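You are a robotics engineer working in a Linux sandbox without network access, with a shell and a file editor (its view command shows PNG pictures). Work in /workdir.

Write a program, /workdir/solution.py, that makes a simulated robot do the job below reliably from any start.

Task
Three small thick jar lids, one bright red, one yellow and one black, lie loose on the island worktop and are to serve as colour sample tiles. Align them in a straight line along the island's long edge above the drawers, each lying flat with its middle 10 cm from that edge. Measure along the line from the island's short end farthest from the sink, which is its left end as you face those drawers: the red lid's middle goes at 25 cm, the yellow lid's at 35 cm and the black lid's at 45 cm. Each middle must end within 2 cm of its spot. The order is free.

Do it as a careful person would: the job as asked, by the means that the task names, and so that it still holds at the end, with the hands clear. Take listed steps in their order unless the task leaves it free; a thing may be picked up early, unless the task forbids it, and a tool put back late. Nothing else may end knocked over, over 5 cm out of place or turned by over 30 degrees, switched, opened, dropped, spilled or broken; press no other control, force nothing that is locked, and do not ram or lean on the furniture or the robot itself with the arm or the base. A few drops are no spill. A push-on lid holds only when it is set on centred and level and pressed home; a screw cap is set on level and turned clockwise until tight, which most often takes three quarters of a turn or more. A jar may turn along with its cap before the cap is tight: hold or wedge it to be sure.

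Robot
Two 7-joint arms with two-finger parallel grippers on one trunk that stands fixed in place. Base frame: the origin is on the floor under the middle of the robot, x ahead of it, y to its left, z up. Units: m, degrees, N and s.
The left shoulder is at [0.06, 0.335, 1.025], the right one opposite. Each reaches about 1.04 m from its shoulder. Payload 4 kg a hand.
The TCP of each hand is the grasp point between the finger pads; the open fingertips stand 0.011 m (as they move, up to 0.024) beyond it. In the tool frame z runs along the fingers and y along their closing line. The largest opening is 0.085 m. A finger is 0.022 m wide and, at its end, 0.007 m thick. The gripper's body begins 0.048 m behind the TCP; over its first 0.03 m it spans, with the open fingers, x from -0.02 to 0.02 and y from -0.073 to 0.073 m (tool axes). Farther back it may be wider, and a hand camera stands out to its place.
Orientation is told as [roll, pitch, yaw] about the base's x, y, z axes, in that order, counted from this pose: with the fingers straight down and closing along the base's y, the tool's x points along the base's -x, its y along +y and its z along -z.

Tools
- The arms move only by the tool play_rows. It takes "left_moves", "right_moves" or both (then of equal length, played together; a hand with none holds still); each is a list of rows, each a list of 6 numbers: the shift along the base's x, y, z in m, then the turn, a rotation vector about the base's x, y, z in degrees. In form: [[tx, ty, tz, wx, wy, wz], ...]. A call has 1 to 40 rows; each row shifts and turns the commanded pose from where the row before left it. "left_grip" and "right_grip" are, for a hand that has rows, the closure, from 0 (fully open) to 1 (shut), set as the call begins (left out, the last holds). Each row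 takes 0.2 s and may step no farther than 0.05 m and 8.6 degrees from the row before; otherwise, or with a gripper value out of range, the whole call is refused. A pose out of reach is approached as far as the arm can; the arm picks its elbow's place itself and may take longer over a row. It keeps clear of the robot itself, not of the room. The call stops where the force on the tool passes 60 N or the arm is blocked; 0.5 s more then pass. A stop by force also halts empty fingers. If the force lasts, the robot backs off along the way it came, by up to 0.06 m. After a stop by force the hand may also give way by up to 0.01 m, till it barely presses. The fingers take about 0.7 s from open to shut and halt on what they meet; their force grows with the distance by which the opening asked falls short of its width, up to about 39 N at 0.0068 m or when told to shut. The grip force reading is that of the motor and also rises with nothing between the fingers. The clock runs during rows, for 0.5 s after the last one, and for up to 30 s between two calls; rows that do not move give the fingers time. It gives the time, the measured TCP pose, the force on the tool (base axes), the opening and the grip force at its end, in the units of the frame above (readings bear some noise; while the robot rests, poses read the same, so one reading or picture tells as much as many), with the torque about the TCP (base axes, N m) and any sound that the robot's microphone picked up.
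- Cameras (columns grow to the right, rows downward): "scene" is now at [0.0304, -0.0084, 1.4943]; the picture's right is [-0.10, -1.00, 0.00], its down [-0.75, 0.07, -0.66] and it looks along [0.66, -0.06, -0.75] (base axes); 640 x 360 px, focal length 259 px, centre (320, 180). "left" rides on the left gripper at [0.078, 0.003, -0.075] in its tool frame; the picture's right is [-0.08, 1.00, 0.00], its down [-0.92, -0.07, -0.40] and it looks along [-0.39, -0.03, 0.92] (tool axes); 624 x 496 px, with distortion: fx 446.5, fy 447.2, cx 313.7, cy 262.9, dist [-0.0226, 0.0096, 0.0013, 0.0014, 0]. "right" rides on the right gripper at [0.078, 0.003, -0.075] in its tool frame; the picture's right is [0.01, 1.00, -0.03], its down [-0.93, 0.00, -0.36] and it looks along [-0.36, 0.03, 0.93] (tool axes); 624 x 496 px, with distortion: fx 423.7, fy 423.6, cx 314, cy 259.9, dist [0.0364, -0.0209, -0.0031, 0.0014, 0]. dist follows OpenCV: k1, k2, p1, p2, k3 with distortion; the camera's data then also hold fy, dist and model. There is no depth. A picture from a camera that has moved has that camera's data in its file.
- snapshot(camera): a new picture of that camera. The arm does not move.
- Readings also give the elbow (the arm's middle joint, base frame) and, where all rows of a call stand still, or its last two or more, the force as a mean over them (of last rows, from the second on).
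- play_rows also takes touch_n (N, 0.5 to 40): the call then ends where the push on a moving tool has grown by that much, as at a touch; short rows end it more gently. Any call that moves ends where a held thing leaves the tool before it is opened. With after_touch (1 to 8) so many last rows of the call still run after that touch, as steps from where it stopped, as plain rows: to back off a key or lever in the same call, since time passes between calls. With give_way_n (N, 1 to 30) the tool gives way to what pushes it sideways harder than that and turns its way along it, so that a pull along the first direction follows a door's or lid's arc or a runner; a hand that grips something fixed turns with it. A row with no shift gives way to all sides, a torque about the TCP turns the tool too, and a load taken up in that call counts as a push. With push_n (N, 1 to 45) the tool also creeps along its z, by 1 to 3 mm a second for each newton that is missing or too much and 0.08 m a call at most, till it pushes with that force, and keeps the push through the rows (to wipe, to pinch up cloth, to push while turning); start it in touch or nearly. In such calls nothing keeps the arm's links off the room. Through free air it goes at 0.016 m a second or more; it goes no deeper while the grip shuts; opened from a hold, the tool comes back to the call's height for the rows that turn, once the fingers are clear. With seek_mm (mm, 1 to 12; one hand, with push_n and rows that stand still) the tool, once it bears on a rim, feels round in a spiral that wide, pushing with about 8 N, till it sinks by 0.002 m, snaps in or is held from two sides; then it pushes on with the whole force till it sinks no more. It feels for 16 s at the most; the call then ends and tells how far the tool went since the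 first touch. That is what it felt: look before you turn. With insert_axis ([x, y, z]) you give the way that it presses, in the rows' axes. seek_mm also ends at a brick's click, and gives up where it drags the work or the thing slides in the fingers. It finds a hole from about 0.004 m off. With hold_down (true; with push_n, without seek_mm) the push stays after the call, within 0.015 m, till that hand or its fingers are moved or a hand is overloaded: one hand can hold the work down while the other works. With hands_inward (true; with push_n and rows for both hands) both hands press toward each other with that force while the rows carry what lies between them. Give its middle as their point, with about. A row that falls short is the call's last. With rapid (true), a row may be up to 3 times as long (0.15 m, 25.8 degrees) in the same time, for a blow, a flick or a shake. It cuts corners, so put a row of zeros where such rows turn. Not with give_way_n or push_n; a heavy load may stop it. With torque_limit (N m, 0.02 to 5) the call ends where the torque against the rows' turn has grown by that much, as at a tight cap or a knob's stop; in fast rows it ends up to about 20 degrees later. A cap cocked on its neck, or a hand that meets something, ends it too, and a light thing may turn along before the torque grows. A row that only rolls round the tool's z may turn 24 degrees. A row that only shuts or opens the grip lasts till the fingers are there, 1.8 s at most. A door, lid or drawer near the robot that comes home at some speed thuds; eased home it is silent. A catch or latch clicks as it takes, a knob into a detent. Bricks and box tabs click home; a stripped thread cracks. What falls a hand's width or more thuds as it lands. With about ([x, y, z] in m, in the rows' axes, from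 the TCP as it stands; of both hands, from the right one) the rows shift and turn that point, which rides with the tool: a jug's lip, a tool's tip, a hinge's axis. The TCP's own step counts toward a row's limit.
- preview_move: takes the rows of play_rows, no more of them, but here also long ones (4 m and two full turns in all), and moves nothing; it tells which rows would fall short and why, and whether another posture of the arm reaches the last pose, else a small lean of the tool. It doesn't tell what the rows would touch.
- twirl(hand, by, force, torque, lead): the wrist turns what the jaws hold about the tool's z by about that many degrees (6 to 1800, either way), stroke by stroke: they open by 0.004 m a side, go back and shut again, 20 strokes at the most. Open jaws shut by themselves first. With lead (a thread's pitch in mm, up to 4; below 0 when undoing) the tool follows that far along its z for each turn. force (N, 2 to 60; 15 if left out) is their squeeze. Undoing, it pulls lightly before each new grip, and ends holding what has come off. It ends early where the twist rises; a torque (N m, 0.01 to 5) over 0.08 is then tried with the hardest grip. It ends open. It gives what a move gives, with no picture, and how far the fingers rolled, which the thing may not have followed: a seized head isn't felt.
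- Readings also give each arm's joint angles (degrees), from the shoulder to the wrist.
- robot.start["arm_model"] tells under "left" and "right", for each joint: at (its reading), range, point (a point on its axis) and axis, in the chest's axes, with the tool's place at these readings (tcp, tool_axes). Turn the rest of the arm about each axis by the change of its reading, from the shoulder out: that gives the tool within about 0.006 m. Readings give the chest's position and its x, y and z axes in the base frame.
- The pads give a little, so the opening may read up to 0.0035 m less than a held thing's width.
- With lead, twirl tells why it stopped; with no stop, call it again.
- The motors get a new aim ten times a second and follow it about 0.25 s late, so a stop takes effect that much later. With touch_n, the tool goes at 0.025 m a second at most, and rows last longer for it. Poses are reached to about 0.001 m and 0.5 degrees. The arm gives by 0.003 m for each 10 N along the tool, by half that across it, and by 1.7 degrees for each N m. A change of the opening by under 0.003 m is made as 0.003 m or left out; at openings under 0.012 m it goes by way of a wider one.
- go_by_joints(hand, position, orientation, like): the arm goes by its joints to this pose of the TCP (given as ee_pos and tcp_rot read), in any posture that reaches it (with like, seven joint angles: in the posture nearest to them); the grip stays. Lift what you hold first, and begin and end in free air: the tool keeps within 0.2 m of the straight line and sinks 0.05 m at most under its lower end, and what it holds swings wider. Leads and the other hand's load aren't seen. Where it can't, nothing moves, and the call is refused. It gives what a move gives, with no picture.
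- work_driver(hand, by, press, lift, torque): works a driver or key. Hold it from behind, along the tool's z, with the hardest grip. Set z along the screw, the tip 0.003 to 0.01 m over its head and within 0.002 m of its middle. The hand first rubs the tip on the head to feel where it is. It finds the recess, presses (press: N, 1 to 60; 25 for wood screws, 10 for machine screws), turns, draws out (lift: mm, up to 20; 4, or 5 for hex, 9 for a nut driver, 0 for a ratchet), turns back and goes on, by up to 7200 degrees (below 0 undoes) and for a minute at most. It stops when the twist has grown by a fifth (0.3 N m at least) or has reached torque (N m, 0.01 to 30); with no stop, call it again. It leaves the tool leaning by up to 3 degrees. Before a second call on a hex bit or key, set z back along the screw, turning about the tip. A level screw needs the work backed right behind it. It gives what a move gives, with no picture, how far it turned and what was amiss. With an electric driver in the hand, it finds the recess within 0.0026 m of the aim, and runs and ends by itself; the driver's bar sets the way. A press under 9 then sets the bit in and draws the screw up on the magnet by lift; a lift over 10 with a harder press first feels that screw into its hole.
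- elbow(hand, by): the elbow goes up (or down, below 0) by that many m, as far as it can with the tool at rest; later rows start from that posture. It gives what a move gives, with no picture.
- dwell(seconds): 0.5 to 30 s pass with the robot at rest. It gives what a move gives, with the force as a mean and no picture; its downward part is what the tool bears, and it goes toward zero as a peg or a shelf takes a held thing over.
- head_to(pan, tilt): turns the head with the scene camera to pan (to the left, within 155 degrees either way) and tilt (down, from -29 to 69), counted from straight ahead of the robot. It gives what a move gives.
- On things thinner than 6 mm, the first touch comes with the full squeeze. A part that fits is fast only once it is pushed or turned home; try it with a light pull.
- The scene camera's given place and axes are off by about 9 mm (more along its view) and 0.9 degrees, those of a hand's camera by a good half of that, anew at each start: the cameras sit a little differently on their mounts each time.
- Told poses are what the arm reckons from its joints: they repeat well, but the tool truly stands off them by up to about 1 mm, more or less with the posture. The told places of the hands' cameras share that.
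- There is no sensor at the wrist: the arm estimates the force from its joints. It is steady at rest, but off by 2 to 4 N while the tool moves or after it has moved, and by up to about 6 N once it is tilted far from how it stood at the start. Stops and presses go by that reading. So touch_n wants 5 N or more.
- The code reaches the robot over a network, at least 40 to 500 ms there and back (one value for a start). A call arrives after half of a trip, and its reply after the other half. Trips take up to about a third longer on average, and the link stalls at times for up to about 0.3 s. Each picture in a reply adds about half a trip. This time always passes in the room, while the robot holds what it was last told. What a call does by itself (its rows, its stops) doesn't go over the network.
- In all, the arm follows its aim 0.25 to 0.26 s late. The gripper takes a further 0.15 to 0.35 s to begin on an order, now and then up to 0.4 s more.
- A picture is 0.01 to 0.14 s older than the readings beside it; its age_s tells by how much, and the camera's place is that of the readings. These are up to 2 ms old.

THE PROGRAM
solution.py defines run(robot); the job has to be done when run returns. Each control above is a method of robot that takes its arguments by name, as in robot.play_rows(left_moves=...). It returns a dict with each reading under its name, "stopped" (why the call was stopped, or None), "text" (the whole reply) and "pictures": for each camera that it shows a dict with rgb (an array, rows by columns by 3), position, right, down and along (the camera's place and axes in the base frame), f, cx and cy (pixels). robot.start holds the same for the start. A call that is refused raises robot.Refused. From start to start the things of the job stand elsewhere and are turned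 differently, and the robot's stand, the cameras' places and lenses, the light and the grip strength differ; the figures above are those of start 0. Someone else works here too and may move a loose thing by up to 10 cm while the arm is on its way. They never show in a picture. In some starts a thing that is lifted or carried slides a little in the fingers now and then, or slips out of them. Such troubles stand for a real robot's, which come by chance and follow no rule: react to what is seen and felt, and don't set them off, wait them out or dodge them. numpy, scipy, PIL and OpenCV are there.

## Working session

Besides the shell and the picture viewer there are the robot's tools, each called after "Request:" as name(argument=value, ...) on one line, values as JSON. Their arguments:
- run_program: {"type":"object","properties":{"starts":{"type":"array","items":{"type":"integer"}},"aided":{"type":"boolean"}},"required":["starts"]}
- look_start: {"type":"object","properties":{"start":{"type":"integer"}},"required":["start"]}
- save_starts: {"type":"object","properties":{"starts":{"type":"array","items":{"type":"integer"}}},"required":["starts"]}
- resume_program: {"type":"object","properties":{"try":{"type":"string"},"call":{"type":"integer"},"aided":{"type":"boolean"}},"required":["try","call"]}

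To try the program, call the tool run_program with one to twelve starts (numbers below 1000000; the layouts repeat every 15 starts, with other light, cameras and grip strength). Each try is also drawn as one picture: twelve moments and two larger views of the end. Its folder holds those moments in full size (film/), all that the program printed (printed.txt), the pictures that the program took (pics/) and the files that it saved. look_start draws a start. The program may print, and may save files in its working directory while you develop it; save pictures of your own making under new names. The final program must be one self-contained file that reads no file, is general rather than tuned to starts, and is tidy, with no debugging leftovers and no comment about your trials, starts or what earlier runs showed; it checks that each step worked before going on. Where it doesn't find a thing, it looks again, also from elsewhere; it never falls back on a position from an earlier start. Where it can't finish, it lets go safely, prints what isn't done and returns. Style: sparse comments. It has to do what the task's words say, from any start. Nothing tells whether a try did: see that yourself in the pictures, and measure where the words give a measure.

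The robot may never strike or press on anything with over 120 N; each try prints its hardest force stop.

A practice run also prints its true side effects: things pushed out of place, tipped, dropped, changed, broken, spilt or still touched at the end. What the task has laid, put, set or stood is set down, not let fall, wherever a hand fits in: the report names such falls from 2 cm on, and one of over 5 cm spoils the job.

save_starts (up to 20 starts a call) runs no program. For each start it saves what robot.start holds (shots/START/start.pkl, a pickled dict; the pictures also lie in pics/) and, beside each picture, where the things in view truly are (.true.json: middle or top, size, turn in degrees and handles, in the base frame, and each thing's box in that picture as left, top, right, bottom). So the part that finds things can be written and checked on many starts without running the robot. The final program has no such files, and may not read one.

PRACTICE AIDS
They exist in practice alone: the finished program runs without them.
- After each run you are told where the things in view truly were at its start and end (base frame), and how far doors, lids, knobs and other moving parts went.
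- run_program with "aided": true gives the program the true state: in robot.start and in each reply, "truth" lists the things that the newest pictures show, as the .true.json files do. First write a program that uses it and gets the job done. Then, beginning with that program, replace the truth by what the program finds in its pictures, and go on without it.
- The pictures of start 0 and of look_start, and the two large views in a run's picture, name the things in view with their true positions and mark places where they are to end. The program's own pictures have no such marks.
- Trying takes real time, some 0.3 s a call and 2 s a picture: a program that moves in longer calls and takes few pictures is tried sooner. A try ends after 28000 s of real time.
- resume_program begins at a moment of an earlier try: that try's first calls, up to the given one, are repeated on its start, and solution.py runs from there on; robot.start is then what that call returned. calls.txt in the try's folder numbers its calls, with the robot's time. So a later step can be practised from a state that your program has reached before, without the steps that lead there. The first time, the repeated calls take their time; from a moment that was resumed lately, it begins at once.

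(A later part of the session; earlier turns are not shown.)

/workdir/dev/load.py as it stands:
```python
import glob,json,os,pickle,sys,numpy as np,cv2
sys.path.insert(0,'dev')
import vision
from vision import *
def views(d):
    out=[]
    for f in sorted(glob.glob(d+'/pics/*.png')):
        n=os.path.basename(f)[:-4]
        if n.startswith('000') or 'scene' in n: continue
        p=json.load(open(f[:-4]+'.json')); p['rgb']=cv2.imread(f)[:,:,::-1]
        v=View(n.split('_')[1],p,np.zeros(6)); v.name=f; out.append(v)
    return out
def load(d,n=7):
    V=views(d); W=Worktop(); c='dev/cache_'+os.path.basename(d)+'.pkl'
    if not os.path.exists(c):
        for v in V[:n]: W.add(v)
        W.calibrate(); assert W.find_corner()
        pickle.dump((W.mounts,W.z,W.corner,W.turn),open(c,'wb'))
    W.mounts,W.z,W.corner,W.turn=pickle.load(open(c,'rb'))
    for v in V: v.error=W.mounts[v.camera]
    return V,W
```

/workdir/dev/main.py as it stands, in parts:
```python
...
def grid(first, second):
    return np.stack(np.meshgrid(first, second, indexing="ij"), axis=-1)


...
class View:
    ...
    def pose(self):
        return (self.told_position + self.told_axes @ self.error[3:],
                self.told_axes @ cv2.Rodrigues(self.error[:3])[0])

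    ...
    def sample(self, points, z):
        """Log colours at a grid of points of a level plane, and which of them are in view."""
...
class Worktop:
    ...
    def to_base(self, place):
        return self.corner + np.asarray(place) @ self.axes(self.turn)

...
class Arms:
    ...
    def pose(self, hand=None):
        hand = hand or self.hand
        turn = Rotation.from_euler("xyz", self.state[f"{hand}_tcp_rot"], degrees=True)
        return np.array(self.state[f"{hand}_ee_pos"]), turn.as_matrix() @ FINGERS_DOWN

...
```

Request:
run_program(starts=[18,27,25], aided=true)

```text
start 18: the program ran to its end; ended at 815 s after 440 calls; force stops 0; side effects: none; picture: runs/006_start18/film.png
truly, at the start (base frame, m): jar lid middle [0.779, -0.083, 0.896], turned -84.0 degrees; jar lid middle [0.725, 0.153, 0.896], turned -84.0 degrees; jar lid middle [0.758, 0.025, 0.896], turned -84.0 degrees
truly, at the end (base frame, m): jar lid middle [0.672, 0.083, 0.896], turned -113.0 degrees; jar lid middle [0.679, -0.014, 0.896], turned 152.0 degrees; jar lid middle [0.69, -0.116, 0.896], turned -153.0 degrees; top tool cabinet drawer middle [0.815, 0.031, 0.761], slid to 0.0 (shut 0.0, open 0.475); trout print middle [0.945, 0.167, 0.89], its own corners [[0.785, 0.24, 0.89], [0.834, 0.03, 0.89], [1.106, 0.094, 0.891], [1.056, 0.304, 0.891]], 100% lying open
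truly, parts that move: top tool cabinet drawer slides from 0 (shut) to 475 (open) mm: 0 at the start, 0 to 0 on the way, 0 at the end; second tool cabinet drawer slides from 0 (shut) to 475 (open) mm: 0 at the start, 0 to 0 on the way, 0 at the end; third tool cabinet drawer slides from 0 (shut) to 475 (open) mm: 0 at the start, 0 to 0 on the way, 0 at the end
Looking again: stopped in row 5 (right hand): the held thing left the tool; the commanded pose is now the measured one
swap [([250.0, 100.0], 0), ([350.0, 102.0], 0), ([451.0, 98.0], 0)]
Looking again: the black lid is no longer where it was seen
Looking again: the black lid is no longer where it was seen
Looking again: stopped in row 5 (left hand): the held thing left the tool; the commanded pose is now the measured one
crowd [([246.0, 102.0], 0), ([351.0, 102.0], 0), ([450.0, 100.0], 0)]
  staging: stopped in row 14 (left hand): the held thing left the tool; the commanded pose is now the measured one
Looking again: stopped in row 9 (left hand): the held thing left the tool; the commanded pose is now the measured one
far [([251.0, 99.0], 0), ([350.0, 99.0], 180), ([449.0, 99.0], 0)]
  staging: stopped in row 8 (left hand): the held thing left the tool; the commanded pose is now the measured one
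  staging: the black lid is no longer where it was seen
  staging: the black lid is no longer where it was seen
  staging: stopped in row 9 (right hand): the held thing left the tool; the commanded pose is now the measured one
  staging: the red lid is no longer where it was seen
wide [([251.0, 99.0], 180), ([348.0, 98.0], 180), ([451.0, 99.0], 180)]
  stale: the fingers met something beside the red lid
finger-on-lid [([251.0, 99.0], 180), ([348.0, 98.0], 180), ([451.0, 99.0], 180)]
  stale: the red lid is not in the fingers
rim [([251.0, 101.0], 180), ([348.0, 98.0], 180), ([451.0, 99.0], 180)]
  stale: something lies where the black lid is to go
occupied [([251.0, 101.0], 180), ([348.0, 98.0], 180), ([451.0, 99.0], 180)]

start 27: the program ran to its end; ended at 1159 s after 621 calls; force stops 0; side effects: none; picture: runs/006_start27/film.png
truly, at the start (base frame, m): jar lid middle [0.687, -0.126, 0.911], turned -91.0 degrees; jar lid middle [0.662, 0.115, 0.911], turned -91.0 degrees; jar lid middle [0.679, -0.016, 0.911], turned -91.0 degrees
truly, at the end (base frame, m): jar lid middle [0.598, 0.055, 0.911], turned -22.0 degrees; jar lid middle [0.597, -0.044, 0.911], turned -156.0 degrees; jar lid middle [0.594, -0.144, 0.911], turned -105.0 degrees; trout print middle [0.858, 0.082, 0.906], its own corners [[0.701, 0.164, 0.906], [0.739, -0.049, 0.906], [1.014, 0.0, 0.906], [0.976, 0.212, 0.906]], 100% lying open; top tool cabinet drawer middle [0.737, -0.017, 0.777], slid to 0.0 (shut 0.0, open 0.475)
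truly, parts that move: top tool cabinet drawer slides from 0 (shut) to 475 (open) mm: 0 at the start, 0 to 0 on the way, 0 at the end; second tool cabinet drawer slides from 0 (shut) to 475 (open) mm: 0 at the start, 0 to 0 on the way, 0 at the end; third tool cabinet drawer slides from 0 (shut) to 475 (open) mm: 0 at the start, 0 to 0 on the way, 0 at the end
0.0, 100.0], 0), ([350.0, 100.0], 0), ([450.0, 99.0], 0)]
  staging: the right hand fell short of its goal
  staging: something lies where the yellow lid is to go
crowd [([250.0, 100.0], 0), ([350.0, 100.0], 0), ([450.0, 100.0], 0)]
Looking again: the black lid is no longer where it was seen
Looking again: stopped in row 13 (right hand): the held thing left the tool; the commanded pose is now the measured one
Looking again: the red lid is no longer where it was seen
Looking again: the red lid is no longer where it was seen
far [([250.0, 97.0], 180), ([350.0, 101.0], 0), ([449.0, 102.0], 0)]
  staging: the red lid is no longer where it was seen
wide [([252.0, 98.0], 180), ([349.0, 99.0], 0), ([450.0, 98.0], 0)]
  stale: the fingers met something beside the red lid
finger-on-lid [([252.0, 98.0], 180), ([349.0, 99.0], 0), ([450.0, 98.0], 0)]
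  stale: the red lid is not in the fingers
Looking again: the red lid is no longer where it was seen
Looking again: the red lid is no longer where it was seen
Looking again: the red lid is no longer where it was seen
Looking again: the red lid is no longer where it was seen
Looking again: the red lid is no longer where it was seen
Looking again: the red lid is not in the fingers
Looking again: the red lid is no longer where it was seen
Looking again: the red lid is no longer where it was seen
Looking again: the red lid is no longer where it was seen
Looking again: the red lid is no longer where it was seen
Looking again: the red lid is no longer where it was seen
Looking again: the red lid is not in the fingers
Looking again: the red lid is not in the fingers
Looking again: the red lid is no longer where it was seen
Looking again: the red lid is no longer where it was seen
Looking again: the red lid is no longer where it was seen
rim [([265.0, 94.0], 180), ([349.0, 99.0], 0), ([450.0, 98.0], 0)]
  stale: something lies where the black lid is to go
Looking again: the red lid is no longer where it was seen
Looking again: the red lid is no longer where it was seen
Looking again: the red lid is no longer where it was seen
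Looking again: the red lid is no longer where it was seen
Looking again: the red lid is no longer where it was seen
Looking again: the red lid is not in the fingers
Looking again: the red lid is no longer where it was seen
Looking again: the red lid is no longer where it was seen
Looking again: the red lid is no longer where it was seen
occupied [([250.0, 98.0], 180), ([349.0, 99.0], 0), ([449.0, 98.0], 0)]

start 25: the program ran to its end; ended at 926 s after 511 calls; force stops 0; side effects: none; picture: runs/006_start25/film.png
truly, at the start (base frame, m): jar lid middle [0.75, -0.151, 0.913], turned -95.0 degrees; jar lid middle [0.74, 0.09, 0.913], turned -95.0 degrees; jar lid middle [0.749, -0.041, 0.913], turned -95.0 degrees
truly, at the end (base frame, m): jar lid middle [0.673, 0.036, 0.913], turned -53.0 degrees; jar lid middle [0.666, -0.063, 0.913], turned 144.0 degrees; jar lid middle [0.715, -0.157, 0.913], turned -65.0 degrees; trout print middle [0.959, 0.064, 0.907], its own corners [[0.815, 0.167, 0.907], [0.824, -0.049, 0.907], [1.102, -0.039, 0.908], [1.094, 0.177, 0.908]], 100% lying open; top tool cabinet drawer middle [0.806, -0.046, 0.778], slid to 0.0 (shut 0.0, open 0.475)
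truly, parts that move: top tool cabinet drawer slides from 0 (shut) to 475 (open) mm: 0 at the start, 0 to 0 on the way, 0 at the end; second tool cabinet drawer slides from 0 (shut) to 475 (open) mm: 0 at the start, 0 to 0 on the way, 0 at the end; third tool cabinet drawer slides from 0 (shut) to 475 (open) mm: 0 at the start, 0 to 0 on the way, 0 at the end
swap [([250.0, 101.0], 0), ([349.0, 102.0], 0), ([450.0, 100.0], 0)]
Looking again: stopped in row 11 (left hand): the held thing left the tool; the commanded pose is now the measured one
crowd [([249.0, 101.0], 0), ([349.0, 102.0], 0), ([448.0, 100.0], 0)]
  staging: stopped in row 14 (left hand): the held thing left the tool; the commanded pose is now the measured one
Looking again: stopped in row 7 (left hand): the held thing left the tool; the commanded pose is now the measured one
far [([249.0, 100.0], 0), ([352.0, 99.0], 0), ([450.0, 101.0], 0)]
  staging: stopped in row 7 (left hand): the held thing left the tool; the commanded pose is now the measured one
Looking again: stopped in row 11 (left hand): the held thing left the tool; the commanded pose is now the measured one
Looking again: stopped in row 13 (right hand): the held thing left the tool; the commanded pose is now the measured one
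wide [([250.0, 100.0], 0), ([349.0, 100.0], 180), ([449.0, 100.0], 0)]
  stale: the fingers met something beside the red lid
finger-on-lid [([250.0, 100.0], 0), ([349.0, 100.0], 180), ([449.0, 100.0], 0)]
  stale: the red lid is not in the fingers
rim [([250.0, 100.0], 0), ([349.0, 100.0], 180), ([449.0, 100.0], 0)]
  stale: stopped in row 10 (right hand): the held thing left the tool; the commanded pose is now the measured one
Looking again: the black lid is no longer where it was seen
Looking again: the black lid is no longer where it was seen
Looking again: the black lid is no longer where it was seen
Looking again: the black lid is no longer where it was seen
Looking again: the black lid is no longer where it was seen
Looking again: the black lid is no longer where it was seen
Looking again: the black lid is no longer where it was seen
Looking again: the black lid is no longer where it was seen
Looking again: the black lid is no longer where it was seen
Looking again: the black lid is no longer where it was seen
Looking again: the black lid is no longer where it was seen
Looking again: the black lid is no longer where it was seen
Looking again: the black lid is no longer where it was seen
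Looking again: the black lid is no longer where it was seen
Looking again: the black lid is no longer where it was seen
Looking again: the black lid is no longer where it was seen
occupied [([250.0, 100.0], 0), ([349.0, 100.0], 180), ([439.0, 155.0], 180)]
```

```bash
cd /workdir; cat > dev/t5.py <<'E'
import glob,cv2,numpy as np,re
ims=[]
for s in (18,27,25):
    d=f'runs/006_start{s}'
    L=open(d+'/moves.txt').read().splitlines()
    fs=sorted([f for f in glob.glob(d+'/pics/*.png') if '/000_' not in f],key=lambda f:int(f.split('/')[-1].split('_')[0]))[7:]
    k=0; want=None; miss=[]
    for l in L:
        if l.startswith('plan'): want=l.split()[1]
        if l.startswith('=== stage'): k+=1
        if l.startswith('look'):
            if want and want not in l: miss.append((fs[k],want))
            want=None; k+=1
    print(s,k,len(fs),[(f.split('/')[-1],c) for f,c in miss])
    for f,c in miss[::max(1,len(miss)//4)][:4]:
        im=cv2.imread(f)[196:,112:512].copy(); cv2.putText(im,f'{s} '+f.split('/')[-1],(10,20),0,.6,(0,0,255),2); ims.append(im)
while len(ims)%4: ims.append(ims[0]*0)
cv2.imwrite('dev/m.png',np.vstack([np.hstack(ims[i:i+4]) for i in range(0,len(ims),4)]))
E
python3 dev/t5.py; awk '/=== solve rim/{f=1} f' runs/006_start27/moves.txt | grep -E "^look" | head -14 | grep -o "'red[^)]*)"; head -5 runs/006_start27/printed.txt
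```

```text
18 95 95 [('205_left.png', 'black'), ('221_left.png', 'black'), ('375_left.png', 'black'), ('380_left.png', 'black'), ('396_right.png', 'red')]
27 144 144 [('310_right.png', 'red'), ('333_right.png', 'red'), ('380_right.png', 'red'), ('454_right.png', 'red'), ('459_right.png', 'red'), ('469_right.png', 'red'), ('475_right.png', 'red'), ('485_right.png', 'red'), ('503_right.png', 'red'), ('508_right.png', 'red'), ('518_right.png', 'red'), ('523_right.png', 'red'), ('534_right.png', 'red'), ('559_right.png', 'red'), ('569_right.png', 'red'), ('574_right.png', 'red'), ('600_right.png', 'red'), ('605_right.png', 'red'), ('616_right.png', 'red'), ('621_right.png', 'red'), ('631_right.png', 'red'), ('649_right.png', 'red'), ('654_right.png', 'red'), ('664_right.png', 'red')]
25 116 116 [('449_right.png', 'black'), ('454_right.png', 'black'), ('464_right.png', 'black'), ('470_right.png', 'black'), ('480_right.png', 'black'), ('485_right.png', 'black'), ('496_right.png', 'black'), ('501_right.png', 'black'), ('511_right.png', 'black'), ('516_right.png', 'black'), ('527_right.png', 'black'), ('532_right.png', 'black'), ('542_right.png', 'black'), ('548_right.png', 'black'), ('558_right.png', 'black'), ('563_right.png', 'black')]
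'red': ([264.0, 97.0], 30, 0.78)
'red': ([265.0, 97.0], 30, 0.77)
'red': ([264.0, 97.0], 30, 0.78)
'red': ([265.0, 96.0], 30, 0.78)
'red': ([265.0, 96.0], 30, 0.78)
'red': ([265.0, 96.0], 30, 0.78)
'red': ([264.0, 94.0], 28, 0.82)
'red': ([264.0, 96.0], 30, 0.78)
swap [([250.0, 100.0], 0), ([350.0, 100.0], 0), ([450.0, 99.0], 0)]
  staging: the right hand fell short of its goal
  staging: something lies where the yellow lid is to go
crowd [([250.0, 100.0], 0), ([350.0, 100.0], 0), ([450.0, 100.0], 0)]
Looking again: the black lid is no longer where it was seen
```

View /workdir/dev/m.png

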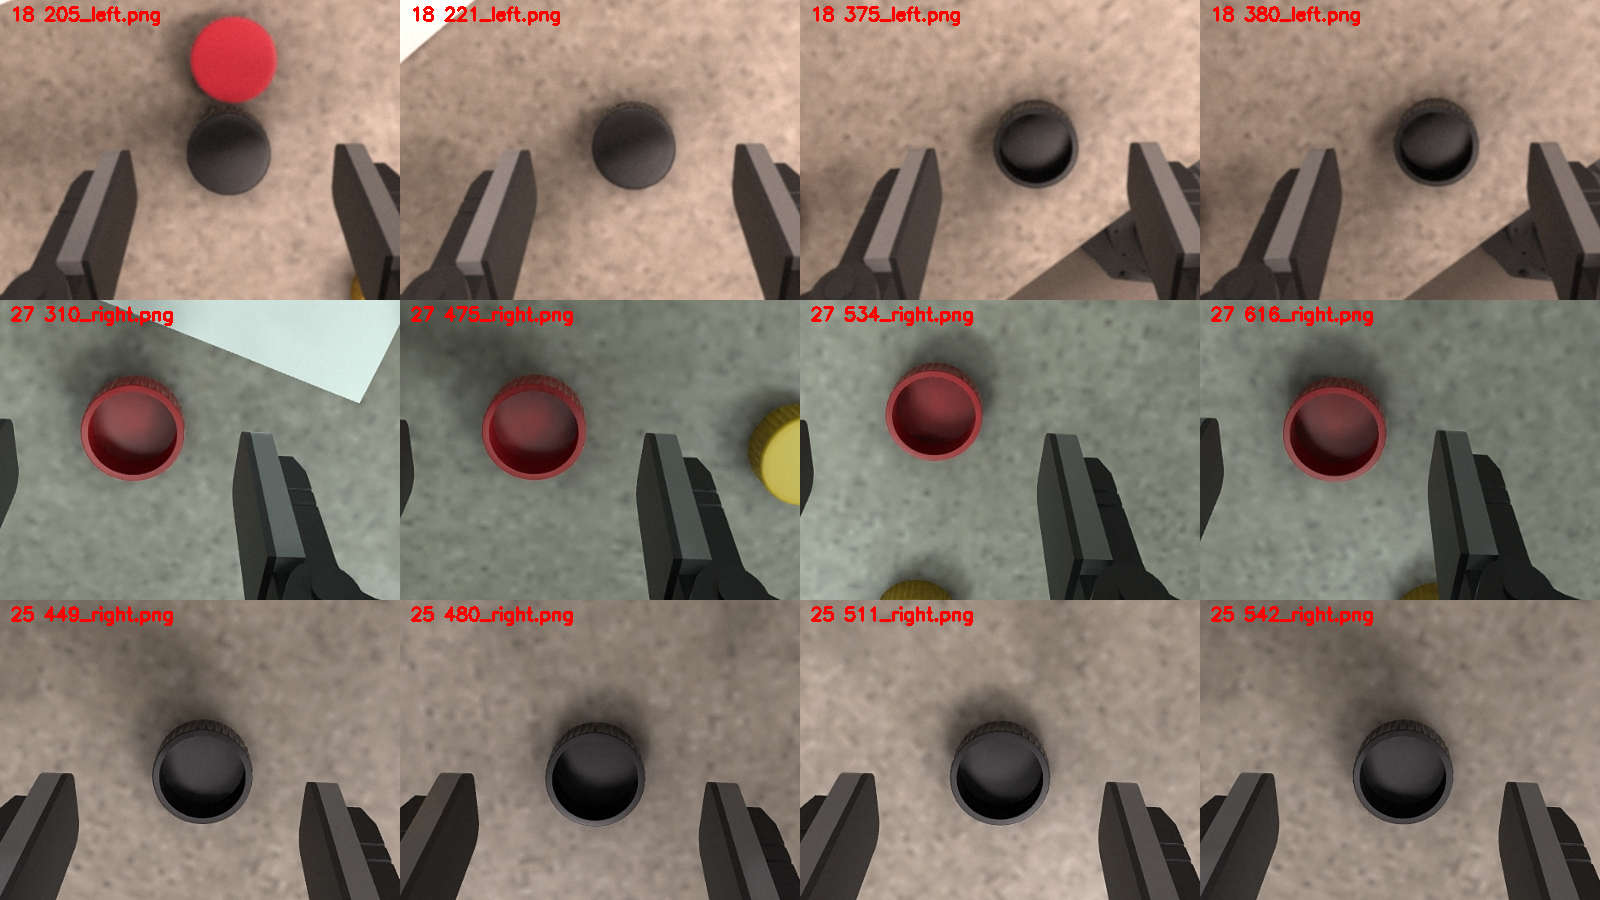

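```bash
cd /workdir; python3 - <<'E'
import re
L=open('runs/006_start27/moves.txt').read().splitlines()
for i,l in enumerate(L):
    m=re.search(r'err \[(.*?)\]',l)
    if m and 'True' not in l and max(abs(float(x)) for x in m.group(1).split())>4 and 'stopped' not in l:
        print('\n'.join(x[:200] for x in L[i-3:i+1])); print()
k=[i for i,l in enumerate(L) if 'solve rim' in l][0]
for i in range(k,len(L)):
    if L[i].startswith('look') and 'True' in L[i+1]: print(L[i][:150]); print(L[i+2][:100]); 
    if 'stage' in L[i]: break
E
cat > dev/t6.py <<'E'
from load import *
import load as ld
d='runs/006_start27'
V,W=load(d)
ims=[]
for v in V:
    n=int(v.name.split('/')[-1].split('_')[0])
    if 215<n<350 and v.pose()[0][2]>1.07:
        im,s=v.sample(W.to_base(grid(np.arange(.05,.5,.0014),np.arange(.1,.4,.0014))),W.z)
        im=np.uint8(np.clip(np.exp(im)-8,0,255)*s[...,None]).transpose(1,0,2)[::-1,:,::-1].copy()
        cv2.putText(im,str(n),(5,205),0,.6,(0,0,255),2); cv2.drawMarker(im,(44,128),(255,0,0),0,10); ims.append(im)
while len(ims)%5: ims.append(ims[0]*0)
cv2.imwrite('dev/m.png',np.vstack([np.hstack(ims[i:i+5]) for i in range(0,len(ims),5)]))
E
python3 dev/t6.py
```

```text
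223.1 right [0.6334, -0.0016, 0.9365] err [-0.4 -0.2  4. ] tip 0.9105 w 0.0299 F [-0.7, -1.0, 4.2] True  J [37.9, 43.0, 11.4, 65.4, -3.1, 58.0, -19.0]
224.5 right [0.6335, -0.0015, 0.9365] err [0.1 0.1 3.5] tip 0.9105 w 0.0299 F [-2.1, -1.9, 9.1] True  J [37.8, 43.0, 11.4, 65.4, -3.1, 57.9, -18.9]
227.4 right [0.6333, -0.0016, 0.9365] err [-0.2 -0.1  0. ] tip 0.9105 w 0.0565 F [0.4, 0.1, -1.5]   J [37.9, 43.0, 11.4, 65.3, -3.0, 58.2, -19.0]
229.6 right [0.6336, -0.0016, 1.0106] err [ 0.3  0.  -7.3] tip 0.9846 w 0.0565 F [-1.0, -0.2, 0.8]   J [37.4, 40.6, 11.5, 56.1, -2.6, 69.7, -18.9]

543.9 right [0.5906, -0.1463, 0.9351] err [-0.3  0.4  2.5] tip 0.9087 w 0.0295 F [-1.6, -0.5, 4.9] True  J [18.3, 25.3, -0.8, 101.8, 0.6, 27.9, 0.1]
545.2 right [0.5906, -0.1463, 0.9351] err [0. 0. 2.] tip 0.9087 w 0.0295 F [-2.8, -0.8, 8.5] True  J [18.3, 25.3, -0.8, 101.8, 0.6, 27.8, 0.1]
548.0 right [0.5904, -0.1463, 0.9351] err [-0.2  0.   0. ] tip 0.9087 w 0.0551 F [-0.7, 0.2, 0.3]   J [18.4, 25.3, -0.8, 101.7, 0.6, 28.0, 0.1]
550.1 right [0.5908, -0.1464, 1.0136] err [ 0.4 -0.1 -4.7] tip 0.9872 w 0.0551 F [0.7, -0.6, -1.8]   J [18.2, 19.9, -1.0, 93.7, 0.5, 41.4, 0.2]

look {'red': ([264.0, 94.0], 28, 0.82), 'yellow': ([350.0, 100.0], 30, 0.77)}
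839.6 right [0.5908, 0.042, 0.944] err [-0.3 -0.4  0.3] tip 0.9180 w 0.0 F [-1.1, -0.8, 0.3]   J [46
look {'red': ([264.0, 94.0], 28, 0.82), 'yellow': ([349.0, 100.0], 30, 0.76)}
922.1 right [0.591, 0.0429, 0.9436] err [ 0.2  0.2 -0.1] tip 0.9176 w 0.0 F [-1.0, -0.2, -1.1]   J [
look {'red': ([264.0, 96.0], 30, 0.77)}
943.3 right [0.5937, 0.0395, 0.9423] err [ 0.2 -0.2 -0.6] tip 0.9163 w 0.0 F [-1.2, -0.4, -1.6]   J 
```

View /workdir/dev/m.png

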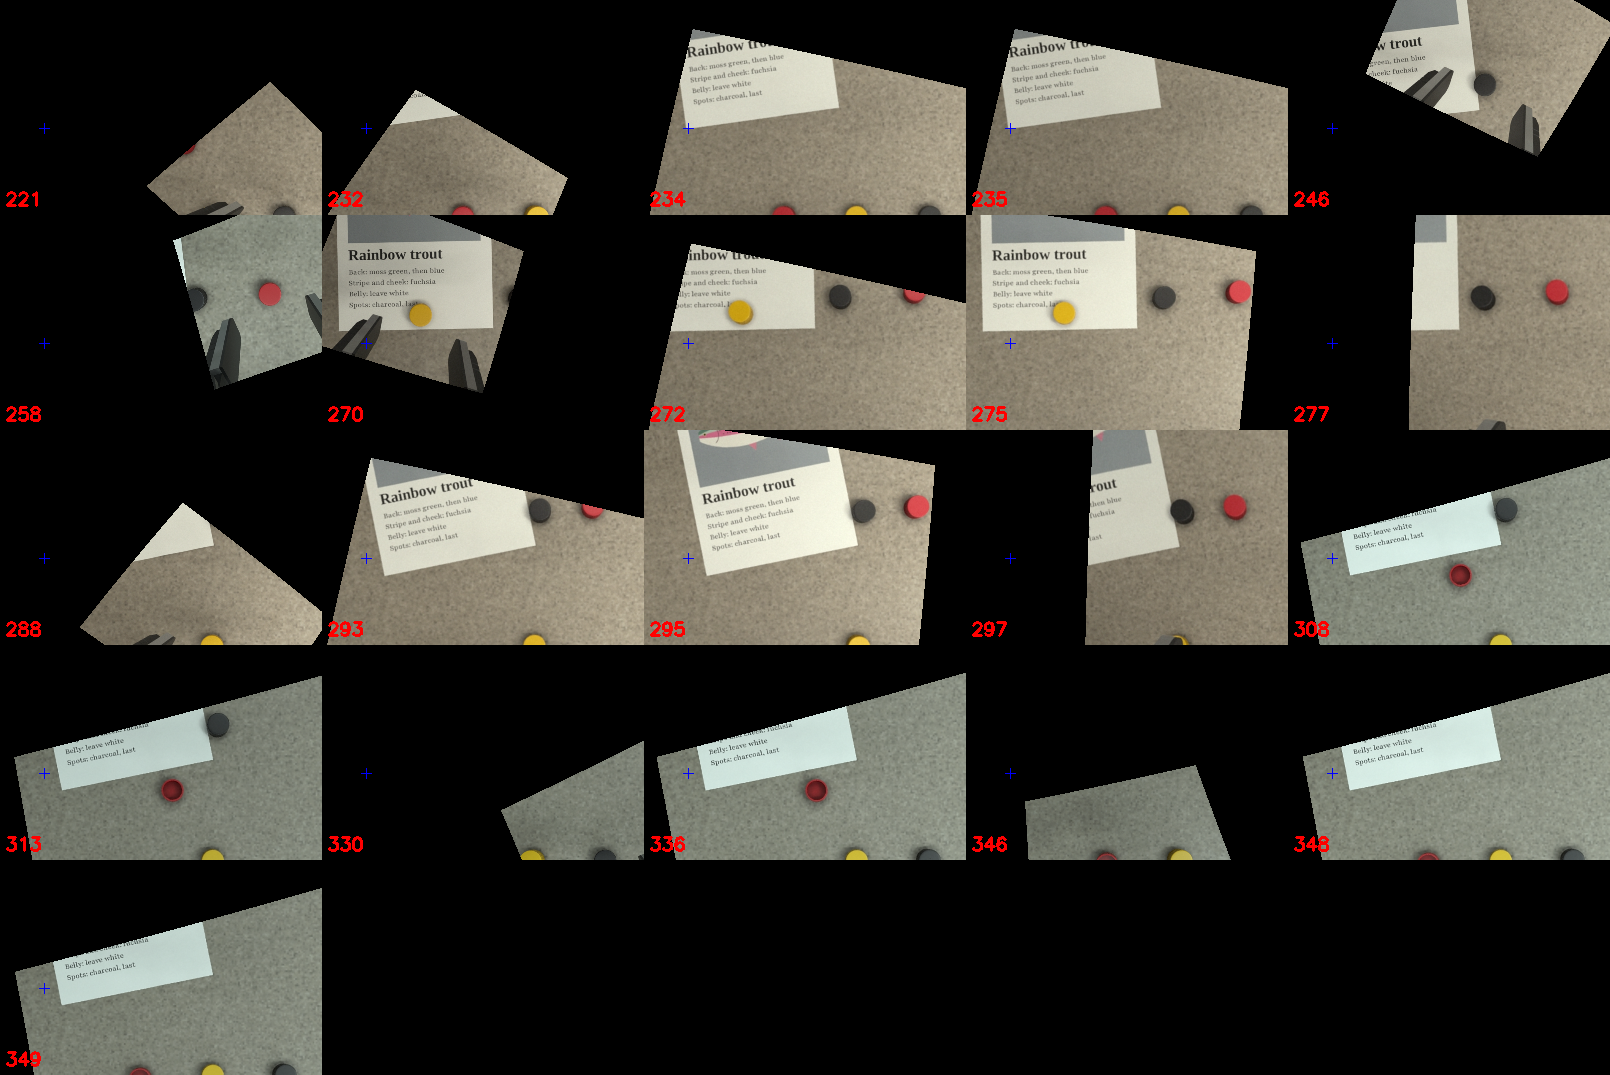

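```bash
cd /workdir; for s in 27 18 25; do echo == $s; awk '/solve far/{f=1} f' runs/006_start$s/moves.txt | awk '/^plan yellow/{g=1} g' | head -6 | cut -c1-125; done; echo; grep -A9 "plan yellow \[190. 265" runs/006_start27/moves.txt | tail -4 | cut -c1-125; for s in 27 18 25; do grep "force on the" runs/006_start$s/moves.txt | head -4 | cut -c1-110; done
```

```text
== 27
plan yellow [350. 100.] ['left', 20.0, -18.0, -35.0]
457.3 left [0.7613, 0.1125, 0.959] err [-0.5  0.1  0.9] tip 0.9327 w 0.0544 F [0.7, 0.2, 0.1]   J [14.6, 49.6, -6.3, 49.4, 5.
look {'yellow': ([191.0, 264.0], 30, 0.91)}
460.0 left [0.7609, 0.1122, 0.9322] err [-0.2  0.2 -0.9] tip 0.9059 w 0.0544 F [1.1, 1.6, -0.6] True  J [14.6, 50.1, -6.1, 53
461.9 left [0.7611, 0.1125, 0.9343] err [0.  0.5 1.2] tip 0.9080 w 0.0299 F [1.3, -0.1, 1.5]   J [14.7, 50.3, -6.0, 52.7, 5.6
463.6 left [0.7608, 0.1119, 0.957] err [-0.3 -0.6 -1.1] tip 0.9307 w 0.0299 F [0.0, -1.0, -0.3]   J [14.8, 49.5, -6.0, 50.0, 
== 18
plan yellow [350. 100.] ['left', 25.0, -13.0, -29.0]
491.1 left [0.8238, 0.1627, 0.9423] err [-0.4  0.2 -0.3] tip 0.9159 w 0.0543 F [1.1, -0.3, -0.6]   J [10.8, 54.3, -4.1, 44.6,
look {'yellow': ([190.0, 263.0], 30, 0.9)}
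493.6 left [0.8232, 0.1614, 0.9177] err [ 0.5 -0.1  0.1] tip 0.8913 w 0.0543 F [1.2, 1.9, -0.7] True  J [11.0, 55.1, -3.9, 47
495.4 left [0.8224, 0.1614, 0.9175] err [-0.3 -0.1 -0.1] tip 0.8911 w 0.03 F [0.3, 1.1, -0.5]   J [10.7, 54.6, -4.2, 48.7, 3.
497.1 left [0.8225, 0.1617, 0.9427] err [0.1 0.3 0.1] tip 0.9163 w 0.03 F [0.9, 2.2, -1.7]   J [10.7, 53.7, -4.2, 45.9, 3.8, 
== 25
plan yellow [350. 100.] ['left', 30.0, -18.0, -33.0]
405.6 left [0.8377, 0.0861, 0.9602] err [1.2 0.8 0.2] tip 0.9339 w 0.058 F [1.0, -0.2, 0.9]   J [16.5, 55.9, -2.4, 40.0, 2.2,
look {'yellow': ([190.0, 266.0], 30, 0.87), 'black': ([324.0, 287.0], 30, 0.73)}
408.1 left [0.8365, 0.0861, 0.9344] err [-0.6 -0.  -0.6] tip 0.9081 w 0.058 F [0.1, 0.5, 1.8] True  J [16.5, 56.5, -2.4, 43.6
410.0 left [0.8368, 0.0853, 0.9356] err [-0.3 -0.8  0.6] tip 0.9093 w 0.0299 F [0.2, -0.2, 1.6]   J [16.3, 56.4, -2.6, 43.7, 
411.6 left [0.837, 0.0854, 0.9597] err [ 0.2  0.1 -0.3] tip 0.9334 w 0.0299 F [-0.2, 0.5, 1.2]   J [16.3, 55.7, -2.6, 40.6, 2

437.2 left [0.7628, 0.1123, 0.9581] err [ 0.5 -0.3 -0. ] tip 0.9318 w 0.0299 F [-0.9, 0.2, -1.1]   J [14.8, 49.6, -6.0, 49.6,
439.3 left [0.7621, 0.112, 0.9328] err [-0.2 -0.6  0.2] tip 0.9065 w 0.0299 F [-0.3, -2.5, 1.0] True  J [14.8, 50.4, -5.9, 52
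441.8 left [0.762, 0.1124, 0.9328] err [-0.1  0.4  0. ] tip 0.9065 w 0.0565 F [0.0, -1.4, 0.0]   J [14.4, 50.3, -6.2, 53.0, 5
444.0 left [0.7618, 0.1129, 1.018] err [-0.2  0.5 -0.2] tip 0.9917 w 0.0565 F [-0.2, 0.0, -0.8]   J [14.8, 48.5, -6.2, 41.0, 
50.4 right [0.5977, 0.0537, 0.931] err [ 0.1  0.2 18.1] tip 0.9050 w 0.0299 F [0.0, -0.5, 1.1] True stopped in
53.3 right [0.5978, 0.0539, 0.931] err [ 0.3  0.  18.1] tip 0.9050 w 0.0299 F [0.1, 0.2, 1.2] True stopped in 
246.8 right [0.6344, -0.0014, 0.943] err [ 0.6 -0.  10.5] tip 0.9169 w 0.0299 F [-0.1, 0.4, -0.3] True stopped
289.2 left [0.6975, -0.0071, 0.9308] err [-0.1 -0.1 17.9] tip 0.9048 w 0.0324 F [-0.5, 0.6, 1.8] True stopped 
47.4 right [0.6664, 0.0815, 0.9158] err [-0.4  0.  27.2] tip 0.8894 w 0.0297 F [-1.4, 1.3, 0.0] True stopped i
50.2 right [0.6673, 0.0812, 0.9157] err [ 0.1  0.  27.1] tip 0.8893 w 0.0297 F [-1.1, 1.8, -0.7] True stopped 
79.5 left [0.6885, -0.1125, 0.9155] err [ 0.   0.5 27. ] tip 0.8892 w 0.0305 F [-0.3, 1.8, 1.2] True stopped i
82.3 left [0.6887, -0.1129, 0.9156] err [ 0.6 -0.4 27.1] tip 0.8893 w 0.0305 F [1.0, 1.2, 2.7] True stopped in
47.4 right [0.6702, 0.0338, 0.9321] err [ 0.4  0.8 21.7] tip 0.9058 w 0.0296 F [-0.2, -1.2, 3.0] True stopped 
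50.1 right [0.67, 0.034, 0.9321] err [ 0.4  0.4 21.7] tip 0.9058 w 0.0296 F [0.0, 0.0, 3.9] True stopped in ro
228.5 left [0.7652, -0.0282, 0.933] err [ 0.2  0.  22.6] tip 0.9067 w 0.0316 F [0.5, 0.3, 2.6] True stopped in
231.3 left [0.7652, -0.0285, 0.933] err [ 0.5 -0.4 22.6] tip 0.9067 w 0.0316 F [0.3, 0.7, 2.1] True stopped in
```

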